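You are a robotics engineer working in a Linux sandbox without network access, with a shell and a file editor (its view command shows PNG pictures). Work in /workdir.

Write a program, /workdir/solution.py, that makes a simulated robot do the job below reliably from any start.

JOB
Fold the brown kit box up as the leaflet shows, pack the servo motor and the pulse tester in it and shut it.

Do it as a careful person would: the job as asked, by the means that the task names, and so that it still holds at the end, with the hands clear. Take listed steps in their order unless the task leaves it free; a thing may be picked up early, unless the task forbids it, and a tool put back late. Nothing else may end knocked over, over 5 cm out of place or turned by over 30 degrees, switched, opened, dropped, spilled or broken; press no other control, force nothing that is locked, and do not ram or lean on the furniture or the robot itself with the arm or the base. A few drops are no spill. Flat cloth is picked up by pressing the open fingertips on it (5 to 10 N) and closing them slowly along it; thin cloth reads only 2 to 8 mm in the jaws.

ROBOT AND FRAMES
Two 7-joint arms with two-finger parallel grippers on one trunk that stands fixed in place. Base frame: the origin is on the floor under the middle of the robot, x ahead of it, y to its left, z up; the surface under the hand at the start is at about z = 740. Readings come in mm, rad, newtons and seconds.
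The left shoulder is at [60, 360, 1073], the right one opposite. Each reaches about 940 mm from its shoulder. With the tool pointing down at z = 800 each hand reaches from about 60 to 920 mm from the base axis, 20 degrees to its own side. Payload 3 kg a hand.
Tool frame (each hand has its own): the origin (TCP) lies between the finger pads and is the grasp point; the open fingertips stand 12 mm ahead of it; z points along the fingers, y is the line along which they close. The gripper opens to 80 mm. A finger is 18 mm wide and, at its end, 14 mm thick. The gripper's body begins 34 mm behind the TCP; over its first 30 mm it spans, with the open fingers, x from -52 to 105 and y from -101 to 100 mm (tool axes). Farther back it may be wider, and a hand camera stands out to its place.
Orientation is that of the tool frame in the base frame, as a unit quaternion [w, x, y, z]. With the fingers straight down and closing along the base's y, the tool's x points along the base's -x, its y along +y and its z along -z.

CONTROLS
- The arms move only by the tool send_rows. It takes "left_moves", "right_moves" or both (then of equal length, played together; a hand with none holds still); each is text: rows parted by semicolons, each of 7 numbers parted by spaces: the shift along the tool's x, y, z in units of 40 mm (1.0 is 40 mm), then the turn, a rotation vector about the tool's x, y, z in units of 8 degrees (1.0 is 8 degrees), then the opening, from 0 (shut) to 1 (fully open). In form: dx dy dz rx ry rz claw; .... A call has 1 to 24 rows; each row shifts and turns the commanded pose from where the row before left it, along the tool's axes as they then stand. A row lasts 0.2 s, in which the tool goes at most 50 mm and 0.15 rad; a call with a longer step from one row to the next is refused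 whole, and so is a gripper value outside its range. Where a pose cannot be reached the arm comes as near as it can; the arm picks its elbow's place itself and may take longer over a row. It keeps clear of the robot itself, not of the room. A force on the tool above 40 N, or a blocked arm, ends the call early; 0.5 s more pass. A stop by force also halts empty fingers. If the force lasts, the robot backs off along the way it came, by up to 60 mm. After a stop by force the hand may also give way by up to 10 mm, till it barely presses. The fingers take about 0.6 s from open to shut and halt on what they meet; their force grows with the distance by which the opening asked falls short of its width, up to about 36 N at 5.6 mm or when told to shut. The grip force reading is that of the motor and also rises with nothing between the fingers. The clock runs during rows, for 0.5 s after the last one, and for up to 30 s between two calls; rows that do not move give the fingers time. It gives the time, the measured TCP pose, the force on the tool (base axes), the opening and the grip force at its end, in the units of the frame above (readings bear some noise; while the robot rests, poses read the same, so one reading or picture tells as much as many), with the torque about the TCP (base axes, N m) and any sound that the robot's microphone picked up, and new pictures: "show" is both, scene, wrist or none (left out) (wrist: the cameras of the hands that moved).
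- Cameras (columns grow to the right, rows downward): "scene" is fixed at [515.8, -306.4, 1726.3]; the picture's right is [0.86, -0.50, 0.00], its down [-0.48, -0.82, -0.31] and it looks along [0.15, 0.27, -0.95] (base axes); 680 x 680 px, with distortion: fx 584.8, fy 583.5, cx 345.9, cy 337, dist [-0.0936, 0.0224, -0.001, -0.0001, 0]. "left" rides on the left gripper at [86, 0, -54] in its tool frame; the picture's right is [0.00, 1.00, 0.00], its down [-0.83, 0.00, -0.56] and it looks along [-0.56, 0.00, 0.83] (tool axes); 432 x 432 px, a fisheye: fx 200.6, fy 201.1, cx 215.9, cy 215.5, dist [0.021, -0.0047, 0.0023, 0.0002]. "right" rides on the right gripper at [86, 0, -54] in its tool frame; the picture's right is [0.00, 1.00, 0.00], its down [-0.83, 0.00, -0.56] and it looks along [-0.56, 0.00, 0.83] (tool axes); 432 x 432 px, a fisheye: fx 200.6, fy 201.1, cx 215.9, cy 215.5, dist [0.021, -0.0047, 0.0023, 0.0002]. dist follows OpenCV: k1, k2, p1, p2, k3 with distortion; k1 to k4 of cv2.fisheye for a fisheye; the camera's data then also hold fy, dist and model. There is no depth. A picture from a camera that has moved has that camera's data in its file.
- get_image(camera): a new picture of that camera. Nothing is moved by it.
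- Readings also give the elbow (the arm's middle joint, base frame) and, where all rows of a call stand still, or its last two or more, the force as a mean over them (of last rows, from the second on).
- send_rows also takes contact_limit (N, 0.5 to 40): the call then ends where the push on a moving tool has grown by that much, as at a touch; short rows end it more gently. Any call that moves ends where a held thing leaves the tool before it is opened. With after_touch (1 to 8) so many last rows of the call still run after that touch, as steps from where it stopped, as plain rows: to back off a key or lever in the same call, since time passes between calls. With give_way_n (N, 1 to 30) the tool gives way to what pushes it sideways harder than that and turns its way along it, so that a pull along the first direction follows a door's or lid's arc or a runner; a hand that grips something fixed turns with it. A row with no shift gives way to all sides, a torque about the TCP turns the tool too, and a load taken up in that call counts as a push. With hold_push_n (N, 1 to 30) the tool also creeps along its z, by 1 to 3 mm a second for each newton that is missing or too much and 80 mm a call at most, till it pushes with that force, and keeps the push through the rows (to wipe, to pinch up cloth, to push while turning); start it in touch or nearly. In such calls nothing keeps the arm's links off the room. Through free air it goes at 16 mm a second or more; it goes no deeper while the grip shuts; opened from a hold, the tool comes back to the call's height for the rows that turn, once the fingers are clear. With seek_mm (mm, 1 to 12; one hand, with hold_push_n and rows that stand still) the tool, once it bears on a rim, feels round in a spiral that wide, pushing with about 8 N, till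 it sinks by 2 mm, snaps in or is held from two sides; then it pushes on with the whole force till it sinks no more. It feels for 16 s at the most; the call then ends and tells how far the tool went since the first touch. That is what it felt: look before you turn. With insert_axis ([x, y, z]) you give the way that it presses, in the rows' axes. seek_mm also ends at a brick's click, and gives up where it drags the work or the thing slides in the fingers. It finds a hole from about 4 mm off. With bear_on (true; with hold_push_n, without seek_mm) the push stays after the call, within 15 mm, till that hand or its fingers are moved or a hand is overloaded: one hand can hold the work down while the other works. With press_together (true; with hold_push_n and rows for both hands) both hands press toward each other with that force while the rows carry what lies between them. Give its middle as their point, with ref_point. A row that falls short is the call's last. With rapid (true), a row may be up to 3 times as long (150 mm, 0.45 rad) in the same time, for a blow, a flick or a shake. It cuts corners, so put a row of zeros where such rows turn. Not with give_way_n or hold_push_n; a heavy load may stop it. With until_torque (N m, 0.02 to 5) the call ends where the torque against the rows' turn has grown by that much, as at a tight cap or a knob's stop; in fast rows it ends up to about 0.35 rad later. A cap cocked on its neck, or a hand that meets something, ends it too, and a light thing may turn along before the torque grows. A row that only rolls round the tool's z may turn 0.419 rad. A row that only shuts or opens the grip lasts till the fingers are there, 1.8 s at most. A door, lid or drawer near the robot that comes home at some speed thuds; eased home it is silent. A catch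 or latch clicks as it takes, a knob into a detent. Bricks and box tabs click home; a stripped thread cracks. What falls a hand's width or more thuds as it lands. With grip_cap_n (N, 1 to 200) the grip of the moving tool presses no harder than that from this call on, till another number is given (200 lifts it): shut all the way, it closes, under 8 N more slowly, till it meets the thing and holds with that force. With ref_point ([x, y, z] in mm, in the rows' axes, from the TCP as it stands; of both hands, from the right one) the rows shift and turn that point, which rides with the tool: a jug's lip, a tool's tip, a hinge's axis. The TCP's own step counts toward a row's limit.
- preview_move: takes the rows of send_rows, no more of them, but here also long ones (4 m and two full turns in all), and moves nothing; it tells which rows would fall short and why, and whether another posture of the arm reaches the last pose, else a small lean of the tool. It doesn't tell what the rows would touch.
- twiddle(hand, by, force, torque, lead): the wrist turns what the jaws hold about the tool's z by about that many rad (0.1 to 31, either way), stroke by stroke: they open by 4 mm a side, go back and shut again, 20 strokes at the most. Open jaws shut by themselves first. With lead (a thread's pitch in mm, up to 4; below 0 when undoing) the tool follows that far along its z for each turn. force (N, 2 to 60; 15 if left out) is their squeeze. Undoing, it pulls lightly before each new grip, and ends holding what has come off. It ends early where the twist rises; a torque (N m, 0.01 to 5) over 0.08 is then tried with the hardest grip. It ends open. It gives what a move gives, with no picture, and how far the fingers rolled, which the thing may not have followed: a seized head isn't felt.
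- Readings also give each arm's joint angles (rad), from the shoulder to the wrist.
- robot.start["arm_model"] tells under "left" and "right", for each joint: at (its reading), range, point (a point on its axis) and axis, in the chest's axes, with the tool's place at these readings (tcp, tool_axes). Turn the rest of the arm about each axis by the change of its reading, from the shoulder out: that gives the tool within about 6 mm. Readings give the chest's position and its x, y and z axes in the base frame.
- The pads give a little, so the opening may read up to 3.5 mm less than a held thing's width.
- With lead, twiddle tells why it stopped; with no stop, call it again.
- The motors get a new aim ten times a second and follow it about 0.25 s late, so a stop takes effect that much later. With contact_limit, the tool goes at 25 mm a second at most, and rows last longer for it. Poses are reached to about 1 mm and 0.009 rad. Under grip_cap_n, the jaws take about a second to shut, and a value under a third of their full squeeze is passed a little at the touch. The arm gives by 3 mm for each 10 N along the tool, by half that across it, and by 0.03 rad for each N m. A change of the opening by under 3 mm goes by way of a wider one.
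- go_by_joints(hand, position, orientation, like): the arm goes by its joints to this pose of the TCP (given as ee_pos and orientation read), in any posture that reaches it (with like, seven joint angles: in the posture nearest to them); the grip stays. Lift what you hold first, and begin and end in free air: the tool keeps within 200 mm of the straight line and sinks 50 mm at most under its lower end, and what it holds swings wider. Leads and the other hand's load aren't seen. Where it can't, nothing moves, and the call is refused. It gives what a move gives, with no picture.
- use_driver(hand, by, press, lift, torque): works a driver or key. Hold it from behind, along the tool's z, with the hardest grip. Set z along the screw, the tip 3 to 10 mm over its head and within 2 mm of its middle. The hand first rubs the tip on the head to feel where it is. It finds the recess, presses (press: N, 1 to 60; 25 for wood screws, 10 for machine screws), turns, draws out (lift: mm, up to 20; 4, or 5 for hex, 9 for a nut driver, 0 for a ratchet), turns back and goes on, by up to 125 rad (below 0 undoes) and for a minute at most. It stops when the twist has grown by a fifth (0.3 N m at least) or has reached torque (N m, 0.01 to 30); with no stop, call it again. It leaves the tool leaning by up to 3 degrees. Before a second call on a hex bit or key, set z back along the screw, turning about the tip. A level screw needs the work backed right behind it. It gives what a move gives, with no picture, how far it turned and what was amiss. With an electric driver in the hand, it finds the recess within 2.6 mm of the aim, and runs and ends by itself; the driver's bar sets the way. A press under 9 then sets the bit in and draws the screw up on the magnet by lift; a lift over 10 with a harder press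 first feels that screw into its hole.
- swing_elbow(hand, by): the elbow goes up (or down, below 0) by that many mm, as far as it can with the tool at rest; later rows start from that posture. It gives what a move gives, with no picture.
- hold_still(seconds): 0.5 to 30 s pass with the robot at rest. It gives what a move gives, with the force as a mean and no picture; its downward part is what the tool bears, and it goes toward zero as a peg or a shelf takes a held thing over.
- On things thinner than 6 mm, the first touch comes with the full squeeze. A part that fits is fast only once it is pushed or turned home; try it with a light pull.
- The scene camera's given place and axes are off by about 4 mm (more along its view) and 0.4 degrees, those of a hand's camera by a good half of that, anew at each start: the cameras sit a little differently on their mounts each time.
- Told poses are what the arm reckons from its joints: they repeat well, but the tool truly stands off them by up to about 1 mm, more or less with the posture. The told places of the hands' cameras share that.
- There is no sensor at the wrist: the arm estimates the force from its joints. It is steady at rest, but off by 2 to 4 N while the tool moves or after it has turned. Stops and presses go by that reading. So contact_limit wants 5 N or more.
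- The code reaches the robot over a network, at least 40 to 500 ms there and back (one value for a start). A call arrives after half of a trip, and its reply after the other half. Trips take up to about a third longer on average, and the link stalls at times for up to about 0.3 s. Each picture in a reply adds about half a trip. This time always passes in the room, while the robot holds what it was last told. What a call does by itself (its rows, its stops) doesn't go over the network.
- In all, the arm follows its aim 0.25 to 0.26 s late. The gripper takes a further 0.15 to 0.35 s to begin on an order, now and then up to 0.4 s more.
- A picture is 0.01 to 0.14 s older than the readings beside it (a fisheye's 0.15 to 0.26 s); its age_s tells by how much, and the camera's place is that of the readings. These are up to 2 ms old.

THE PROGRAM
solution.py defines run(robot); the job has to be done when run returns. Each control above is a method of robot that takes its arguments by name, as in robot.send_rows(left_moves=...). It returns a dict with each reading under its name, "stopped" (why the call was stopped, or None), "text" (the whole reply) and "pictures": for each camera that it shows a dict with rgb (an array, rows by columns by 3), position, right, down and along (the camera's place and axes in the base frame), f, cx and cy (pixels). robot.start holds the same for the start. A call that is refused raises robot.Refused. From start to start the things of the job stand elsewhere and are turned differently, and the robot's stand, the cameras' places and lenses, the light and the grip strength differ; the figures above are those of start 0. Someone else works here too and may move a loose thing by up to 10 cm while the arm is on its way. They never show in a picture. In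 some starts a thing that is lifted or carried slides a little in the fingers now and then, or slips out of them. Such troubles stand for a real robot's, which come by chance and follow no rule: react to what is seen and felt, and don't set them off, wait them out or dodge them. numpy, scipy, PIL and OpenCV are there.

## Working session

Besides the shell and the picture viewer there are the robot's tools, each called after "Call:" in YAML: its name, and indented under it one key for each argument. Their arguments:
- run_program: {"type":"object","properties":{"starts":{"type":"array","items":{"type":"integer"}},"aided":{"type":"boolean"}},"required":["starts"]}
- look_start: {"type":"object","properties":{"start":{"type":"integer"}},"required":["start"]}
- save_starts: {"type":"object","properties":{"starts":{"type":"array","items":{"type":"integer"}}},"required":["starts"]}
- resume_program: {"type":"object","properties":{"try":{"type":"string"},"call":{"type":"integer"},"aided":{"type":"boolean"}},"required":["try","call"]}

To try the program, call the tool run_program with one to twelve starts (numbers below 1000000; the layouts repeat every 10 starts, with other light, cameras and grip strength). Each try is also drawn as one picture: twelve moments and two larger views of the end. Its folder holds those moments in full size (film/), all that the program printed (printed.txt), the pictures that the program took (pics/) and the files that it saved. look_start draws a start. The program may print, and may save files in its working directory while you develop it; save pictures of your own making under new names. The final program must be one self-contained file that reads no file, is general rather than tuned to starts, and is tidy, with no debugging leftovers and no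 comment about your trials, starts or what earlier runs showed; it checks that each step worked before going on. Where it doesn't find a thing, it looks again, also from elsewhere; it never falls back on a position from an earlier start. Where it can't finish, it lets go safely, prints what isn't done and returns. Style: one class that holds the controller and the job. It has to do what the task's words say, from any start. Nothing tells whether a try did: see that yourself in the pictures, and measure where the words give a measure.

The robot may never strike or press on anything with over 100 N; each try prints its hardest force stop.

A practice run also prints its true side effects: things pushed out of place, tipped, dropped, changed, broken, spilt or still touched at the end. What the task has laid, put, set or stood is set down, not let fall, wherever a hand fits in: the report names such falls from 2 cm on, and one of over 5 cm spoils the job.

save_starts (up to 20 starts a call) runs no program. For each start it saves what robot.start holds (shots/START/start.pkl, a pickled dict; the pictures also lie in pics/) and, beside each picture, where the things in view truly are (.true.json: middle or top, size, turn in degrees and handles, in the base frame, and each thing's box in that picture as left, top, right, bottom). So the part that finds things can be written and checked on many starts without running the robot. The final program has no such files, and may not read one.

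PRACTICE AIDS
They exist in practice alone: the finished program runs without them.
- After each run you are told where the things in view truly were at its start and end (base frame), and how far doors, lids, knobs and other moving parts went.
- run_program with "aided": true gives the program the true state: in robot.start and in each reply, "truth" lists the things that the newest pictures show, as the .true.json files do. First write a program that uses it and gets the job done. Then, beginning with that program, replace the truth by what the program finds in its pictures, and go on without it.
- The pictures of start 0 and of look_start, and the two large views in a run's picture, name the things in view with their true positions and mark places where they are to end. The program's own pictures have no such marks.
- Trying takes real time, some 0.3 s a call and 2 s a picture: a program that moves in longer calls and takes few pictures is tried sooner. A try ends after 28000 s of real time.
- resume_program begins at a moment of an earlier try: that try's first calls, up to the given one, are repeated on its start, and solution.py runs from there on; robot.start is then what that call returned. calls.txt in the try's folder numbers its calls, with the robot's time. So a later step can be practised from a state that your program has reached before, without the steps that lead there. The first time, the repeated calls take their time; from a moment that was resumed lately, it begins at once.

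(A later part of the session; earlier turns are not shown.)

View /workdir/v/s.png

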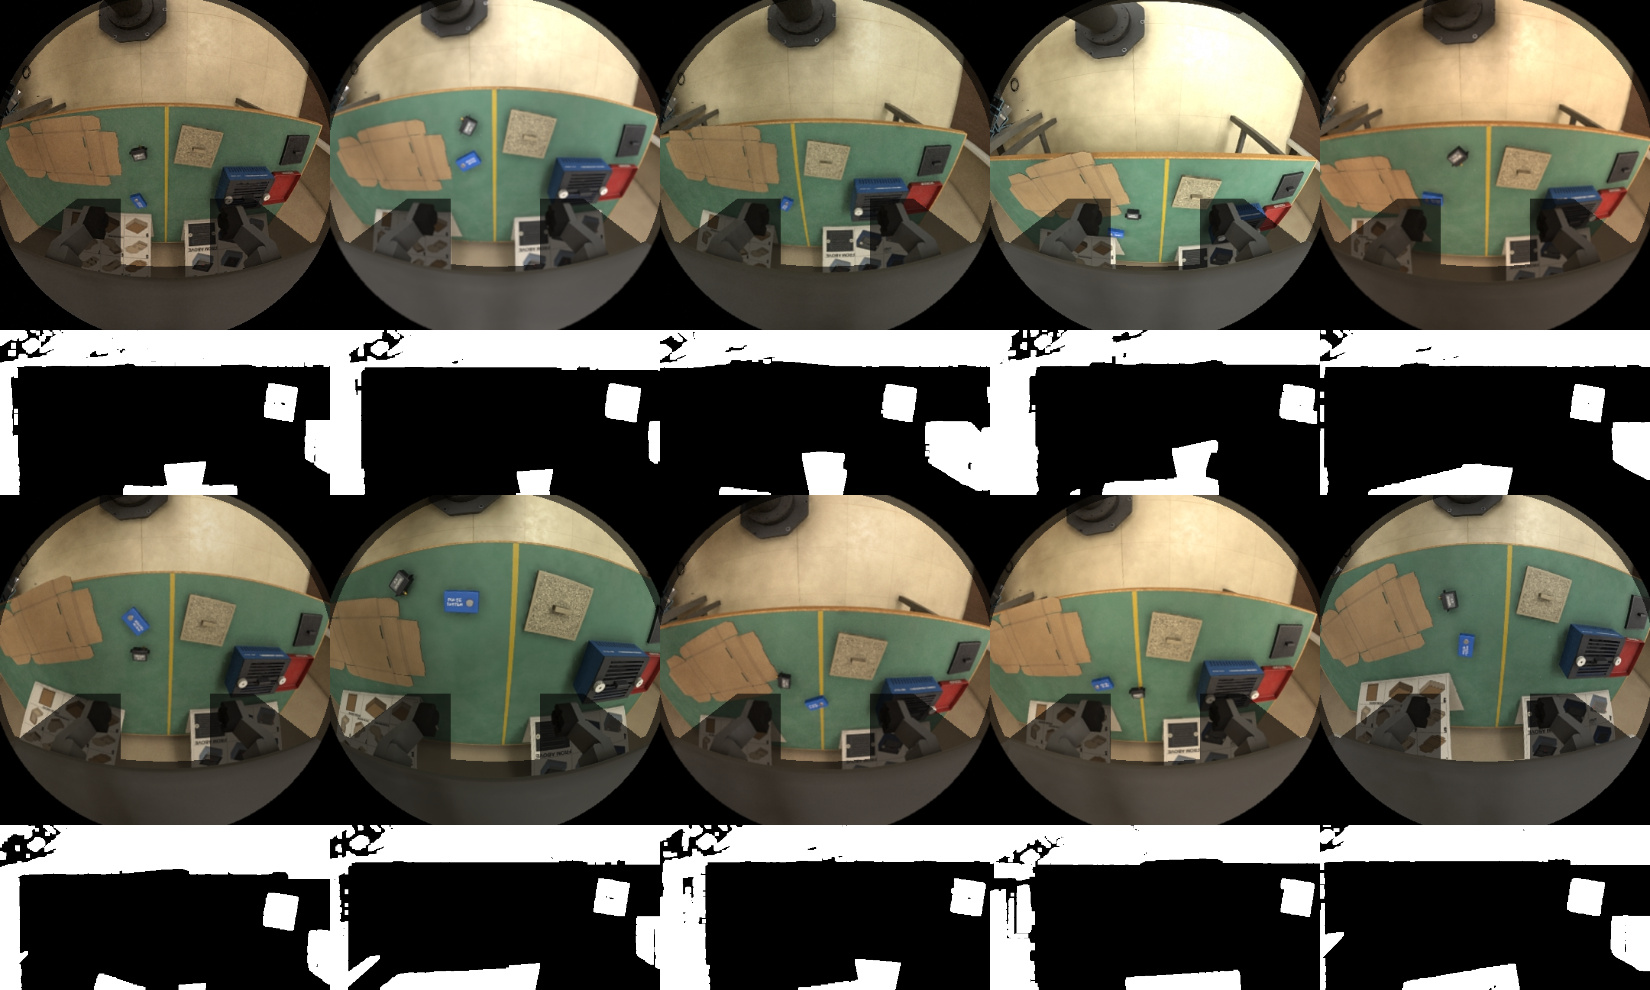

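```bash
cd /workdir; ls; ls src; cat src/build.sh; cat src/head.py
```

```text
__pycache__
cam.py
edge0.py
geo0.py
job.py
kin.py
kit.py
lib.py
mont.py
pics
runs
sheet.py
shots
solution.py
src
start0
t1.py
t2.py
t3.py
t4.py
tv1.py
v
build.sh
fold.py
head.py
look.py
motion.py
pack.py
see.py
top.py
#!/bin/bash
cd /workdir/src; cat head.py motion.py see.py look.py fold.py pack.py top.py > /workdir/kit.py
"""Fold the brown kit box, pack the servo motor and the pulse tester in it, and shut it.

Lengths are in mm and angles in degrees. Box axes: u runs across the box (away from the robot),
v toward its front wall, and heights count from the table. A box place is (x, y, yaw); a waypoint
is (TCP position, tool axes, opening).

A fingertip cannot get under flat card on a table, so the blank is first slid till part of it
overhangs the table's edge. Card springs back, so every crease is folded well past its angle.
"""
import re
from functools import partial

import cv2
import numpy as np
from scipy.spatial.transform import Rotation

X, Y, Z = np.eye(3)
HANDS = ('left', 'right')
SHOULDER = {'left': np.array([60., 360.]), 'right': np.array([60., -360.])}
SIDEWAYS = {'left': -90., 'right': 90.}  # yaw that turns a hand's camera away from the other hand
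TABLE = 740.
TIP = 12.2  # from the TCP to the fingertips
REACH = 780.  # from the shoulder, with the tool upright
RIM = 6.  # bare table between its edge and the green mat
HOVER, OVER_LID = 150., 260.  # fingertip heights that clear the box, and its raised lid
TRIES = 4

# Each panel: the panel it hangs on, the way it points when flat, and its crease's distance that way.
HINGES = {
    'far side': ('base', X, 81.5), 'near side': ('base', -X, 81.5),
    'far front ear': ('far side', Y, 83.), 'near front ear': ('near side', Y, 83.),
    'far back ear': ('far side', -Y, 83.), 'near back ear': ('near side', -Y, 83.),
    'front wall': ('base', Y, 86.5), 'wall top': ('front wall', Y, 134.5),
    'inner wall': ('wall top', Y, 141.5),
    'back wall': ('base', -Y, 86.5), 'lid': ('back wall', -Y, 134.5), 'flap': ('lid', -Y, 297.5),
    'far wing': ('lid', X, 77.), 'near wing': ('lid', -X, 77.),
}
# Convex outlines (u, v) in the flat blank. Only the far half is given.
MIDDLE_OUTLINES = {
    'base': [(81.5, -86.5), (81.5, 86.5)],
    'front wall': [(82.4, 86.5), (82.4, 134.5)],
    'wall top': [(78.4, 134.5), (78.4, 141.5)],
    'inner wall': [(78.4, 141.5), (75.8, 186.4)],
    'back wall': [(81., -134.5), (81., -86.5)],
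    'lid': [(77., -297.5), (77., -134.5)],
    'flap': [(60., -337.), (72., -297.5)],
}
SIDE_OUTLINES = {
    'side': [(81.5, -83.), (129.5, -83.), (129.5, 83.), (81.5, 83.)],
    'front ear': [(85.5, 83.), (127.3, 83.), (127.3, 122.4), (118., 142.4), (85.5, 142.4)],
    'back ear': [(85.5, -138.4), (118., -138.4), (127.3, -118.4), (127.3, -83.), (85.5, -83.)],
    'wing': [(77., -290.), (116.5, -275.), (116.5, -184.5), (109., -167.), (100., -154.),
             (90., -145.), (77., -140.)],
    'tab': [(28., 186.4), (61., 186.4), (61., 189.5), (28., 189.5)],
}
FRONT_END, FLAP_END = 186.4, -337.
CARD = 3.

# The things to pack, as blocks: length, width, height and offset across the thing.
ITEMS = {
    'servo motor': [(40., 34., 20., -3.), (54., 3., 20., 6.)],
    'pulse tester': [(64., 40., 15., 0.)],
}
# Colours as log(red / green) and log(blue / green), both less those of the mat.
SERVO_GREY = (0.28, 0.17)

# Maps of the table top: the place of their first cell, a cell's size, and their cells along x and y.
MAP_CORNER, CELL, MAP_CELLS = np.array([400., -720.]), 2., (300, 610)
# Where the two hands go to survey the table, each as (x, y).
STATIONS = [((620., 130.), (620., -260.)), ((690., 280.), (690., -110.)), ((540., 0.), (540., -400.))]


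def turn(axis, angle):
    return Rotation.from_rotvec(np.radians(angle) * np.asarray(axis) / np.linalg.norm(axis)).as_matrix()


def facing(yaw):
    """Tool axes with the fingers straight down; at yaw 0 they close along y."""
    return turn(Z, yaw) @ np.diag([-1., 1., -1.])


def ray(angle):
    return np.array([np.cos(np.radians(angle)), np.sin(np.radians(angle))])


def span(start, end, step):
    """Values after start up to end, at most step apart."""
    return np.linspace(start, end, int(abs(end - start) / step) + 2)[1:]


class KitBoxJob:
    def __init__(self, robot):
        self.robot = robot
        self.reply = robot.start
        self.aim = {hand: self.measured(hand, self.reply[hand + '_opening']) for hand in HANDS}
        self.heard = ''
        self.carrying = None  # the hand that holds one of the things
        self.views = []
        self.mounts = np.zeros(12)  # shift and turn of each hand's camera on its mount
        self.mount_weight = np.diag(np.tile(np.repeat([2.5, 0.25], 3), 2) ** -2.)
        self.edge = None  # a place on the table's edge, with u pointing onto the table
        self.box = np.zeros(3)
        self.folds = dict.fromkeys(HINGES, 0.)
        self.items = {}  # last seen (x, y, yaw) of each thing to pack
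        self.clutter = None  # map of all that is neither bare mat nor part of the job
        self.pieces = self.cut_pieces()
```

```bash
cd /workdir; cat src/motion.py
```

```text
    # ---- Moving ----

    def measured(self, hand, opening):
        w, x, y, z = self.reply[hand + '_orientation']
        axes = Rotation.from_quat([x, y, z, w]).as_matrix()
        return np.array(self.reply[hand + '_ee_pos'], float), axes, min(opening, 80.)

    def force(self, hand):
        return np.array(self.reply[hand + '_wrist_force'], float)

    def move(self, step=40., **arguments):
        """Take one or both hands through waypoints; True if a contact_limit ended the move."""
        paths = {hand: arguments.pop(hand) for hand in HANDS if hand in arguments}
        rows = {hand: [self.aim[hand]] for hand in paths}
        for i in range(max(map(len, paths.values()))):
            legs, count = {}, 1
            for hand, path in paths.items():
                (p0, axes0, _), (p1, axes1, opening) = rows[hand][-1], path[min(i, len(path) - 1)]
                spin = Rotation.from_matrix(axes0.T @ axes1).as_rotvec()
                legs[hand] = p0, p1 - p0, axes0, spin, opening
                count = max(count, np.linalg.norm(p1 - p0) / step, np.linalg.norm(spin) / 0.13)
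            for t in np.arange(1, np.ceil(count) + 1) / np.ceil(count):
                for hand, (p0, shift, axes0, spin, opening) in legs.items():
                    rows[hand].append((p0 + t * shift, axes0 @ Rotation.from_rotvec(t * spin).as_matrix(), opening))
        for first in range(1, max(map(len, rows.values())), 24):
            stop = self.send({hand: path[first:first + 24] for hand, path in rows.items()}, arguments)
            if not stop:
                continue
            if 'held thing' in stop and not self.carrying:
                rest = first + int(re.search(r'row (\d+)', stop).group(1))
                return self.move(step, **{hand: path[rest:] or path[-1:] for hand, path in rows.items()}, **arguments)
            if 'contact_limit' in arguments and not re.search('held thing|out of reach', stop):
                return True
            raise RuntimeError(stop)
        return False

    def send(self, rows, options):
        """Play up to 24 rows and return why they were cut short, if they were."""
        moves = {}
        for hand, path in rows.items():
            lines = []
            for (p0, axes0, _), (p1, axes1, opening) in zip([self.aim[hand]] + path, path):
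                spin = Rotation.from_matrix(axes0.T @ axes1).as_rotvec(degrees=True)
                lines.append(' '.join('%.5f' % n for n in (*axes0.T @ (p1 - p0) / 40, *spin / 8, opening / 80)))
            moves[hand + '_moves'] = ';'.join(lines)
        self.reply = self.robot.send_rows(**moves, **options)
        self.aim.update({hand: path[-1] for hand, path in rows.items()})
        self.heard += ' '.join(re.findall('heard:.*', self.reply['text']))
        short = re.search('.*out of reach.*', self.reply['text'])
        stop = self.reply['stopped'] or (short and short.group())
        if stop:
            self.aim = {hand: self.measured(hand, self.aim[hand][2]) for hand in HANDS}
        return stop

    def go(self, hand, *path, **options):
        return self.move(**{hand: list(path)}, **options)

    def grip(self, hand, opening, **options):
        """Set the fingers where the hand stands and return the opening that they come to."""
        self.go(hand, *[self.aim[hand][:2] + (opening,)] * 3, **options)
        return self.reply[hand + '_opening']

    def point(self, spot, place=None):
        """Base-frame position of a spot given in the axes of a place (the box's if left out)."""
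        x, y, yaw = self.box if place is None else place
        return np.asarray(spot, float) @ turn(Z, yaw).T + (x, y, TABLE)

    def local(self, position, place=None):
        x, y, yaw = self.box if place is None else place
        return (np.array([position[0] - x, position[1] - y, 0.]) @ turn(Z, yaw))[:2]

    def at(self, spot, axes, opening=80., part=(0., 0., TIP), place=None):
        """Waypoint that puts a part of the tool on a spot; spot and axes are in box axes."""
        axes = turn(Z, (self.box if place is None else place)[2]) @ axes
        return self.point(spot, place) - axes @ part, axes, opening

    def shifted(self, waypoint, u=0., v=0., up=0.):
        return (waypoint[0] + turn(Z, self.box[2]) @ (u, v, up),) + waypoint[1:]

    @staticmethod
    def over(waypoint, height):
        x, y, z = waypoint[0]
        return (np.array([x, y, max(z, TABLE + TIP + height)]),) + waypoint[1:]

    def approach(self, **goals):
        """Come down from above: briskly to a little over each goal, then slowly onto it."""
        self.move(**{hand: [self.over(w, self.headroom(hand)), self.shifted(w, up=45)] for hand, w in goals.items()})
        self.move(10., **{hand: [w] for hand, w in goals.items()})

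    def headroom(self, hand):
        """The height at which a hand's fingertips pass over the box."""
        slope = self.folds['back wall'] + self.folds['lid']
        return OVER_LID if (25 if hand == 'right' else 95) < slope < 165 else HOVER

    def rise(self):
        """Lift both hands straight up, gently while they may still touch something."""
        paths = {hand: [self.shifted(self.aim[hand], up=8), self.over(self.aim[hand], self.headroom(hand))]
                 for hand in HANDS if self.aim[hand][0][2] < TABLE + self.headroom(hand)}
        if paths:
            self.move(30., **paths)

    def park(self, hand):
        self.rise()
        self.go(hand, (np.array([480., 1.1 * SHOULDER[hand][1], TABLE + 280]), facing(SIDEWAYS[hand]), 80.))

    def lower_elbows(self):
        """With the elbows out to the sides the wrists have room to lean and turn."""
        for hand in HANDS:
            height = self.reply[hand + '_elbow'][2]
            if height > 1230:
                self.reply = self.robot.swing_elbow(hand=hand, by=float(1170 - height))

    @staticmethod
    def sunk(hand, waypoint, depth):
        """Aim deeper, and a little inward, since a pressing arm gives way outward."""
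        outward = waypoint[0][:2] - SHOULDER[hand]
        return (waypoint[0] - depth * np.append(0.3 * outward / np.linalg.norm(outward), 1.),) + waypoint[1:]

    def bear(self, hand, newtons):
        """Trim a pressing hand's depth till it presses with that force."""
        for _ in range(4):
            force = self.force(hand)[2]
            if abs(force - newtons) < 3.5:
                return
            give = np.clip((self.reply[hand + '_ee_pos'][2] - self.aim[hand][0][2]) / max(force, 1.), 0.25, 0.5)
            self.go(hand, self.sunk(hand, self.aim[hand], np.clip((newtons - force) * give, -5., 6.)), step=3.)
        if self.force(hand)[2] < newtons / 2:
            raise RuntimeError('the %s hand finds nothing to press on' % hand)

    def press(self, hand, waypoint, newtons):
        self.approach(**{hand: self.shifted(waypoint, up=6)})
        self.go(hand, self.sunk(hand, waypoint, 4.), step=4.)
        self.bear(hand, newtons)

    def let_go(self):
        """After a stop: set down what is carried, open the fingers and lift the hands."""
        for hand in HANDS:
            if self.carrying == hand and self.reply[hand + '_opening'] > 10:
                position, axes, opening = self.aim[hand]
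                self.go(hand, (np.append(position[:2], TABLE + TIP + 5), axes, opening), contact_limit=7.)
        self.carrying = None
        for hand in HANDS:
            if self.aim[hand][2] < 1:
                self.grip(hand, min(80., self.reply[hand + '_opening'] + 16), grip_cap_n=200.)
        self.rise()
```

```bash
cd /workdir; cat src/see.py
```

```text
    # ---- Cameras ----

    def snap(self, *hands):
        """Take pictures with these hands' cameras, fingers open and at rest."""
        self.move(**{hand: [self.aim[hand][:2] + (80.,)] * 3 for hand in hands}, show='wrist')
        self.views = [self.view(hand, self.reply['pictures'][hand]) for hand in hands]

    def view(self, hand, picture):
        """A picture with its colours reckoned against the mat's, and the gripper masked out."""
        rgb = cv2.GaussianBlur(picture['rgb'].astype(np.float32), (0, 0), 0.6) + 3
        rows, columns = np.indices(rgb.shape[:2])
        across, down = np.abs(columns - picture['cx']) / picture['f'], (rows - picture['cy']) / picture['fy']
        fingers = (down > 0.22) & (across > 0.29) & (across < 0.42 + 1.3 * (down - 0.1))
        valid = (np.hypot(across, down) < 1.1) & (down < 0.66 - 0.17 * across ** 2) & ~fingers
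        red, blue = np.log(rgb[..., 0] / rgb[..., 1]), np.log(rgb[..., 2] / rgb[..., 1])
        mat = valid & (red < -0.08) & (blue < 0.05) & (rgb[..., 1] > 20)
        if mat.sum() < 500:
            raise RuntimeError('the %s camera does not see the table' % hand)
        rgb = rgb / np.median(rgb[mat], axis=0)
        return {'mount': slice(6 * HANDS.index(hand), 6 * HANDS.index(hand) + 6), 'lens': picture,
                'axes': np.array([picture['right'], picture['down'], picture['along']], float),
                'valid': valid.astype(np.float32), 'light': rgb[..., 1], 'warm': rgb[..., 0] - 1.27 * rgb[..., 1],
                'red': red - np.median(red[mat]), 'blue': blue - np.median(blue[mat])}

    def camera(self, view, mounts=None):
        mount = (self.mounts if mounts is None else mounts)[view['mount']]
        axes = Rotation.from_rotvec(mount[3:], degrees=True).as_matrix() @ view['axes']
        return view['lens']['position'] + mount[:3] @ view['axes'], axes

    def project(self, view, points, mounts=None):
        lens, (position, axes) = view['lens'], self.camera(view, mounts)
        seen = (points - position) @ axes.T
        radius = np.hypot(seen[..., 0], seen[..., 1]) + 1e-9
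        angle = np.arctan2(radius, seen[..., 2])
        scale = angle * np.polyval([*lens['dist'][3::-1], 1.], angle ** 2) / radius
        return seen[..., :2] * scale[..., None] * (lens['f'], lens['fy']) + (lens['cx'], lens['cy'])

    @staticmethod
    def sample(image, pixels):
        grid = np.asarray(pixels, np.float32)
        flat = grid if grid.ndim == 3 else grid.reshape(-1, 1, 2)
        return cv2.remap(image.astype(np.float32), flat, None, cv2.INTER_LINEAR).reshape(grid.shape[:-1])

    def from_above(self, view, image, corner=MAP_CORNER, cell=CELL, cells=MAP_CELLS):
        """An image laid out on the table's plane; the first index is along x."""
        plane = np.dstack([*(np.indices(cells) * cell + np.reshape(corner, (2, 1, 1))), np.full(cells, TABLE)])
        return self.sample(image * view['valid'], self.project(view, plane))

    def shadow(self, view, points):
        """Where points fall on the table's plane as this camera sees them."""
        position = self.camera(view)[0]
        drop = np.maximum(position[2] - points[..., 2:], 20.)
        return position[:2] + (points[..., :2] - position[:2]) * (position[2] - TABLE) / drop

    @staticmethod
    def paint(shapes, corner=MAP_CORNER, cell=CELL, cells=MAP_CELLS):
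        """A map of the convex hulls of sets of points."""
        image = np.zeros(cells, np.uint8)
        for shape in shapes:
            indices = np.round((np.asarray(shape)[:, :2] - corner) / cell * 8).astype(np.int32)
            cv2.fillConvexPoly(image, cv2.convexHull(indices[:, ::-1].copy()), 1, shift=3)
        return image

    @staticmethod
    def lookup(table_map, points):
        indices = np.round((np.asarray(points)[..., :2] - MAP_CORNER) / CELL).astype(int)
        indices = np.clip(indices, 0, np.subtract(MAP_CELLS, 1))
        return table_map[indices[..., 0], indices[..., 1]]

    @staticmethod
    def is_mat(view):
        return (np.abs(view['red']) < 0.16) & (np.abs(view['blue']) < 0.25)

    @staticmethod
    def cardness(view):
        """From -1 for what cannot be card to 1 for what looks like it."""
        orange = view['red'] - view['blue']
        return np.clip(np.minimum.reduce([(orange - 0.47) / 0.08, (view['red'] - 0.27) / 0.1,
                                          (1.7 - view['light']) / 0.2, (view['blue'] + 0.75) / 0.1]), -1., 1.)

    # ---- The table ----

    def survey(self, station=0):
        self.rise()
        paths = {}
        for hand, spot in zip(HANDS, STATIONS[station]):
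            paths[hand] = [self.over(self.aim[hand], OVER_LID), (np.append(spot, TABLE + TIP + OVER_LID), facing(0), 80.)]
        self.move(**paths)
        self.snap(*HANDS)

    def find_edge(self):
        """Fit a line to where the mat begins."""
        points = []
        for view in self.views:
            warm = self.from_above(view, view['warm'], cell=1., cells=(400, 1200))[:, ::8]
            mat = self.from_above(view, self.is_mat(view), cell=1., cells=(400, 1200))[:, ::8] > 0.5
            for column in np.flatnonzero(np.abs(MAP_CORNER[1] + 8 * np.arange(150) - view['lens']['position'][1]) < 260):
                runs = np.flatnonzero(np.convolve(mat[8:, column], np.ones(10), 'valid') == 10) + 8
                if len(runs):
                    fall = np.maximum(-np.diff(warm[runs[0] - 5:runs[0] + 4, column]), 0.) ** 2 + 1e-9
                    points.append(MAP_CORNER + (runs[0] - 4.5 + np.arange(8) @ fall / fall.sum(), 8 * column))
        if len(points) < 20:
            raise RuntimeError("the table's edge is not in view")
        x, y = np.transpose(points)
        trials = [np.abs(x - slope * y - (x - slope * y)[:, None]) < 2.5 for slope in np.arange(-0.2, 0.2, 0.005)]
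        on_line = max((row for trial in trials for row in trial), key=np.sum)
        slope, start = np.polyfit(y[on_line], x[on_line], 1)
        self.edge = np.array([start - RIM, 0., -np.degrees(np.arctan(slope))])

    def map_clutter(self):
        bare = np.zeros(MAP_CELLS, np.uint8)
        for view in self.views:
            tape = (view['red'] > 0.2) & (view['blue'] < -0.2)
            bare |= self.from_above(view, self.is_mat(view) | tape) > 0.5
        job = [self.shadow(view, shape) for view in self.views
               for shape in self.box_shapes() + [block for name in self.items for block in self.blocks(name, self.items[name])]]
        bare |= cv2.dilate(self.paint(job), np.ones((11, 11), np.uint8))
        self.clutter = 1 - cv2.morphologyEx(bare, cv2.MORPH_CLOSE, np.ones((7, 7), np.uint8))

    # ---- The things to pack ----

    def blocks(self, name, place):
        corners = np.array([(u, v, w) for u in (-0.5, 0.5) for v in (-0.5, 0.5) for w in (0., 1.)])
        return [self.point(corners * block[:3] + (0., block[3], 0.), place) for block in ITEMS[name]]

    def see_item(self, name):
        """Look for a thing in the newest pictures; True if it is there."""
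        found = []
        for view in self.views:
            grey = (0.17 - np.hypot(view['red'] - SERVO_GREY[0], view['blue'] - SERVO_GREY[1])) / 0.06
            if name == 'servo motor':
                score = np.clip(np.minimum(grey, (1.3 - view['light']) / 0.2), -1., 1.)
            else:
                score = np.clip(np.maximum((view['blue'] - view['red'] / 2 - 0.3) / 0.1, np.minimum(grey, 0.)), -1., 1.)
            mask = cv2.morphologyEx(np.uint8(self.from_above(view, score) > 0.2), cv2.MORPH_CLOSE, np.ones((3, 3)))
            _, _, boxes, middles = cv2.connectedComponentsWithStats(mask)
            for (_, _, *size, area), middle in zip(boxes, MAP_CORNER + CELL * middles[:, ::-1]):
                if 800 < area * CELL ** 2 < 6500 and max(size) * CELL < 115 and self.edge[0] < middle[0] < 950:
                    found.append(self.fit_item(name, view, score, middle))
        found = [(fit - np.linalg.norm(place[:2] - where[:2]) / 2500, place) for fit, place, where in found if fit > 0.55]
        if found:
            self.items[name] = max(found, key=lambda pair: pair[0])[1]
        return bool(found)

    def fit_item(self, name, view, score, middle):
        """Match a thing's outline to a blob; gives the overlap, the place and the camera's position."""
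        corner, cells, slack = middle - 75., (151, 151), 14
        patch = self.from_above(view, score, corner, 1., cells)
        position = self.camera(view)[0]
        place = np.append(middle + (position[:2] - middle) * 9 / (position[2] - TABLE), 0.)
        for yaws in (np.arange(0., 360., 10.), np.arange(-7., 7.1, 1.)):
            matches = []
            for yaw in place[2] + yaws:
                shapes = [self.shadow(view, block) for block in self.blocks(name, (*place[:2], yaw))]
                outline = self.paint(shapes, corner, 1., cells)[slack:-slack, slack:-slack].astype(np.float32)
                _, best, _, (j, i) = cv2.minMaxLoc(cv2.matchTemplate(patch, outline, cv2.TM_CCORR))
                matches.append((best, yaw, i, j, outline))
            _, yaw, i, j, outline = max(matches, key=lambda match: match[0])
            place = np.array([place[0] + 0.92 * (i - slack), place[1] + 0.92 * (j - slack), yaw])
        blob = patch[i:i + len(outline), j:j + len(outline)] > 0.2
        return np.sum(blob & (outline > 0)) / np.sum(blob | (outline > 0)), place, position

    def search_item(self, name):
        for station in range(len(STATIONS)):
            self.survey(station)
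            if self.see_item(name):
                return
        raise RuntimeError('the %s is nowhere to be seen' % name)

    # ---- The box ----

    @staticmethod
    def cut_pieces():
        """The blank as convex pieces: (panel, outline counter-clockwise)."""
        pieces = [(name, half + [(-u, v) for u, v in half[::-1]]) for name, half in MIDDLE_OUTLINES.items()]
        for name, outline in SIDE_OUTLINES.items():
            for side, points in (('far ', outline), ('near ', [(-u, v) for u, v in outline[::-1]])):
                pieces.append(('inner wall' if name == 'tab' else side + name, points))
        return [(name, np.array(outline)) for name, outline in pieces]

    def panels(self, place, folds):
        """For each panel, the turn and shift that take it from the flat blank to the base frame."""
        frames = {'base': (turn(Z, place[2]), np.append(place[:2], TABLE))}
        for name, (parent, outward, distance) in HINGES.items():
            fold, crease = turn(np.cross(outward, Z), folds[name]), distance * outward + CARD / 2 * Z
            axes, shift = frames[parent]
            frames[name] = axes @ fold, shift + axes @ (crease - fold @ crease)
        return frames

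    def box_shapes(self, place=None):
        frames = self.panels(self.box if place is None else place, self.folds)
        return [np.insert(outline, 2, CARD / 2, axis=1) @ frames[name][0].T + frames[name][1]
                for name, outline in self.pieces]

    def depths(self, frames, origin, rays):
        """How far each ray goes till it meets the card (inf if it never does)."""
        nearest = np.full(len(rays), np.inf)
        for name, outline in self.pieces:
            axes, shift = frames[name]
            sides = np.roll(outline, -1, axis=0) - outline
            normals = np.vstack([np.insert(sides[:, ::-1] * (1, -1), 2, 0., axis=1), Z, -Z])
            limits = np.append(np.sum(normals[:-2, :2] * outline, axis=1), (CARD, 0.))
            slopes = (normals @ axes.T) @ rays.T + 1e-12
            reach = (limits - normals @ ((origin - shift) @ axes))[:, None] / slopes
            enter = np.where(slopes < 0, reach, 0.).max(axis=0)
            leave = np.where(slopes > 0, reach, np.inf).min(axis=0)
            nearest = np.where(enter < leave, np.minimum(nearest, enter), nearest)
        return nearest

    def rim_points(self):
        """Points along the edges of both faces of every piece: panel, flat position, direction."""
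        names, points, directions = [], [], []
        for name, outline in self.pieces:
            for start, end in zip(outline, np.roll(outline, -1, axis=0)):
                length = np.linalg.norm(end - start)
                count = int(length / 6)
                for share, face in [((i + 0.5) / count, face) for i in range(count) for face in (0., CARD)]:
                    names.append(name)
                    points.append((*start + share * (end - start), face))
                    directions.append((*(end - start) / length, 0.))
        return np.array(names), np.array(points), np.array(directions)

    @staticmethod
    def carried(frames, names, points):
        placed = np.zeros(points.shape)
        for name, (axes, shift) in frames.items():
            placed[names == name] = points[names == name] @ axes.T + shift
        return placed

    def contours(self, view, frames, names, points, directions):
        """The rim points that lie on a visible contour: their indices, pixels and outward normals,
        and whether more card lies behind them."""
        origin = self.camera(view)[0]
        placed = self.carried(frames, names, points)
        distance = np.linalg.norm(placed - origin, axis=1)
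        rays = (placed - origin) / distance[:, None]
        aside = np.cross(rays, self.carried(frames, names, points + directions) - placed)
        aside *= 0.001 / (np.linalg.norm(aside, axis=1, keepdims=True) + 1e-9)
        one, other = self.depths(frames, origin, np.vstack([rays + aside, rays - aside])).reshape(2, -1) - distance
        pixels = self.project(view, placed)
        normals = self.project(view, origin + rays + aside * np.where(one > other, 1., -1.)[:, None]) - pixels
        normals /= np.linalg.norm(normals, axis=1, keepdims=True) + 1e-12
        keep = np.flatnonzero((np.abs(np.minimum(one, other)) < 4) & (np.maximum(one, other) > 6)
                              & (self.sample(view['valid'], pixels) > 0.99))
        return keep, pixels[keep], normals[keep], np.isfinite(np.maximum(one, other))[keep]

    def profiles(self, image, pixels, normals, offsets):
        """Samples of an image across a contour, each averaged a little along it."""
        across = pixels[:, None] + offsets[:, None] * normals[:, None]
        along = normals[:, None, ::-1] * (1, -1)
        return np.mean([self.sample(image, across + step * along) for step in (-1.2, 0., 1.2)], axis=0)

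    def match_outline(self, view, pixels, normals, width):
        """How far out the step from card to mat lies from each contour pixel (nan if there is none)."""
        offsets = np.arange(-width - 2.5, width + 2.6, 0.5)
        warm, red, valid = (self.profiles(view[key], pixels, normals, offsets) for key in ('warm', 'red', 'valid'))
        fall = warm[:, 3:-7] + warm[:, 4:-6] - warm[:, 6:-4] - warm[:, 7:-3]
        fits = (red[:, :-10] > 0.3) & (np.abs(red[:, 10:]) < 0.17) & (valid[:, :-10] * valid[:, 10:] > 0.99)
        peaks = fits[:, 1:-1] & (fall[:, 1:-1] >= fall[:, :-2]) & (fall[:, 1:-1] > fall[:, 2:])
        merit = np.where(peaks, fall[:, 1:-1] / (1 + (offsets[6:-6] / width) ** 2), 0.)
        best, each = merit.argmax(axis=1), np.arange(len(pixels))
        before, top, after = (fall[each, best + k] for k in range(3))
        found = offsets[6:-6][best] + 0.25 * (after - before) / np.maximum(2 * top - before - after, 1e-6)
        return np.where(merit[each, best] > 0.08, found, np.nan)

    def fit_box(self, loose, widths, calibrate=False):
        """Fit the box's place and folds to its outline against the mat; gives the share that fits.

        With calibrate the cameras' places on their mounts are refined too.
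        """
        rim = self.rim_points()
        state = np.concatenate([self.box, list(self.folds.values()), self.mounts])
        prior, count = state.copy(), len(HINGES)
        weight = np.diag(np.concatenate([[1e-4] * 3, [0.03 if name in loose else 1. for name in HINGES], np.zeros(12)]))
        weight[-12:, -12:] = self.mount_weight * (1. if calibrate else 1e6)

        def frames(values):
            return self.panels(values[:3], dict(zip(HINGES, values[3:3 + count])))

        def offsets(values, matches):
            placed = self.carried(frames(values), *rim[:2])
            return np.concatenate([np.sum((self.project(view, placed[keep], values[-12:]) - target) * normals, axis=1)
                                   for view, keep, target, normals in matches])

        for width in widths:
            matches, expected = [], 0
            for view in self.views:
                keep, pixels, normals, backed = self.contours(view, frames(state), *rim)
                on_table = self.shadow(view, self.carried(frames(state), *rim[:2])[keep])[:, 0] > self.edge[0] + 15
                keep, pixels, normals = (array[on_table & ~backed] for array in (keep, pixels, normals))
                if len(keep):
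                    found = self.match_outline(view, pixels, normals, width)
                    good = np.isfinite(found)
                    matches.append((view, keep[good], (pixels + found[:, None] * normals)[good], normals[good]))
                    expected += len(keep)
            if sum(len(match[1]) for match in matches) < 30:
                return 0.
            errors = offsets(state, matches)
            slopes = np.transpose([(offsets(state + 0.01 * unit, matches) - errors) / 0.01 for unit in np.eye(len(state))])
            step = np.zeros(len(state))
            for _ in range(6):
                trust = 1. / (1 + ((errors + slopes @ step) / (width / 5)) ** 2)
                normal = slopes.T @ (trust[:, None] * slopes) + weight
                step = -np.linalg.solve(normal, slopes.T @ (trust * errors) + weight @ (state - prior))
            state = state + step
            self.box, self.mounts = state[:3], state[-12:]
            self.folds = dict(zip(HINGES, state[3:3 + count]))
        share = np.sum(np.abs(errors + slopes @ step) < 1.2) / expected
        if calibrate and share > 0.6:
            self.mount_weight = np.linalg.inv(np.linalg.inv(normal)[-12:, -12:])
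        else:
            self.mounts = prior[-12:]
        return share

    def search_box(self, around, distance, yaws):
        """Coarse search for the place at which the box covers the most card."""
        frames = self.panels(np.zeros(3), self.folds)
        names, points, _ = self.rim_points()
        middles = {name: np.append(outline.mean(axis=0), CARD / 2) for name, outline in self.pieces[::-1]}
        inside = 0.85 * points[::5] + 0.15 * np.array([middles[name] for name in names[::5]])
        spots = self.carried(frames, names[::5], inside) - TABLE * Z
        spots = spots[spots[:, 2] < 70]
        maps = [cv2.GaussianBlur(self.from_above(view, self.cardness(view)), (0, 0), 2) for view in self.views]
        best = np.array(around, float)
        for reach, step, turns in ((distance, 10., np.arange(-yaws, yaws + 1, 5.)), (9., 3., np.arange(-4., 4.1, 1.))):
            steps = np.arange(-reach, reach + 1, step)
            shifts = np.array([(x, y, 0.) for x in steps for y in steps])
            trials = []
            for yaw in best[2] + turns:
                placed = self.point(spots, (*best[:2], yaw)) + shifts[:, None]
                scores = sum(self.lookup(card, self.shadow(view, placed)).sum(axis=1) for view, card in zip(self.views, maps))
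                trials.append((scores.max(), *best[:2] + shifts[scores.argmax(), :2], yaw))
            best = np.array(max(trials)[1:])
        self.box = best
```

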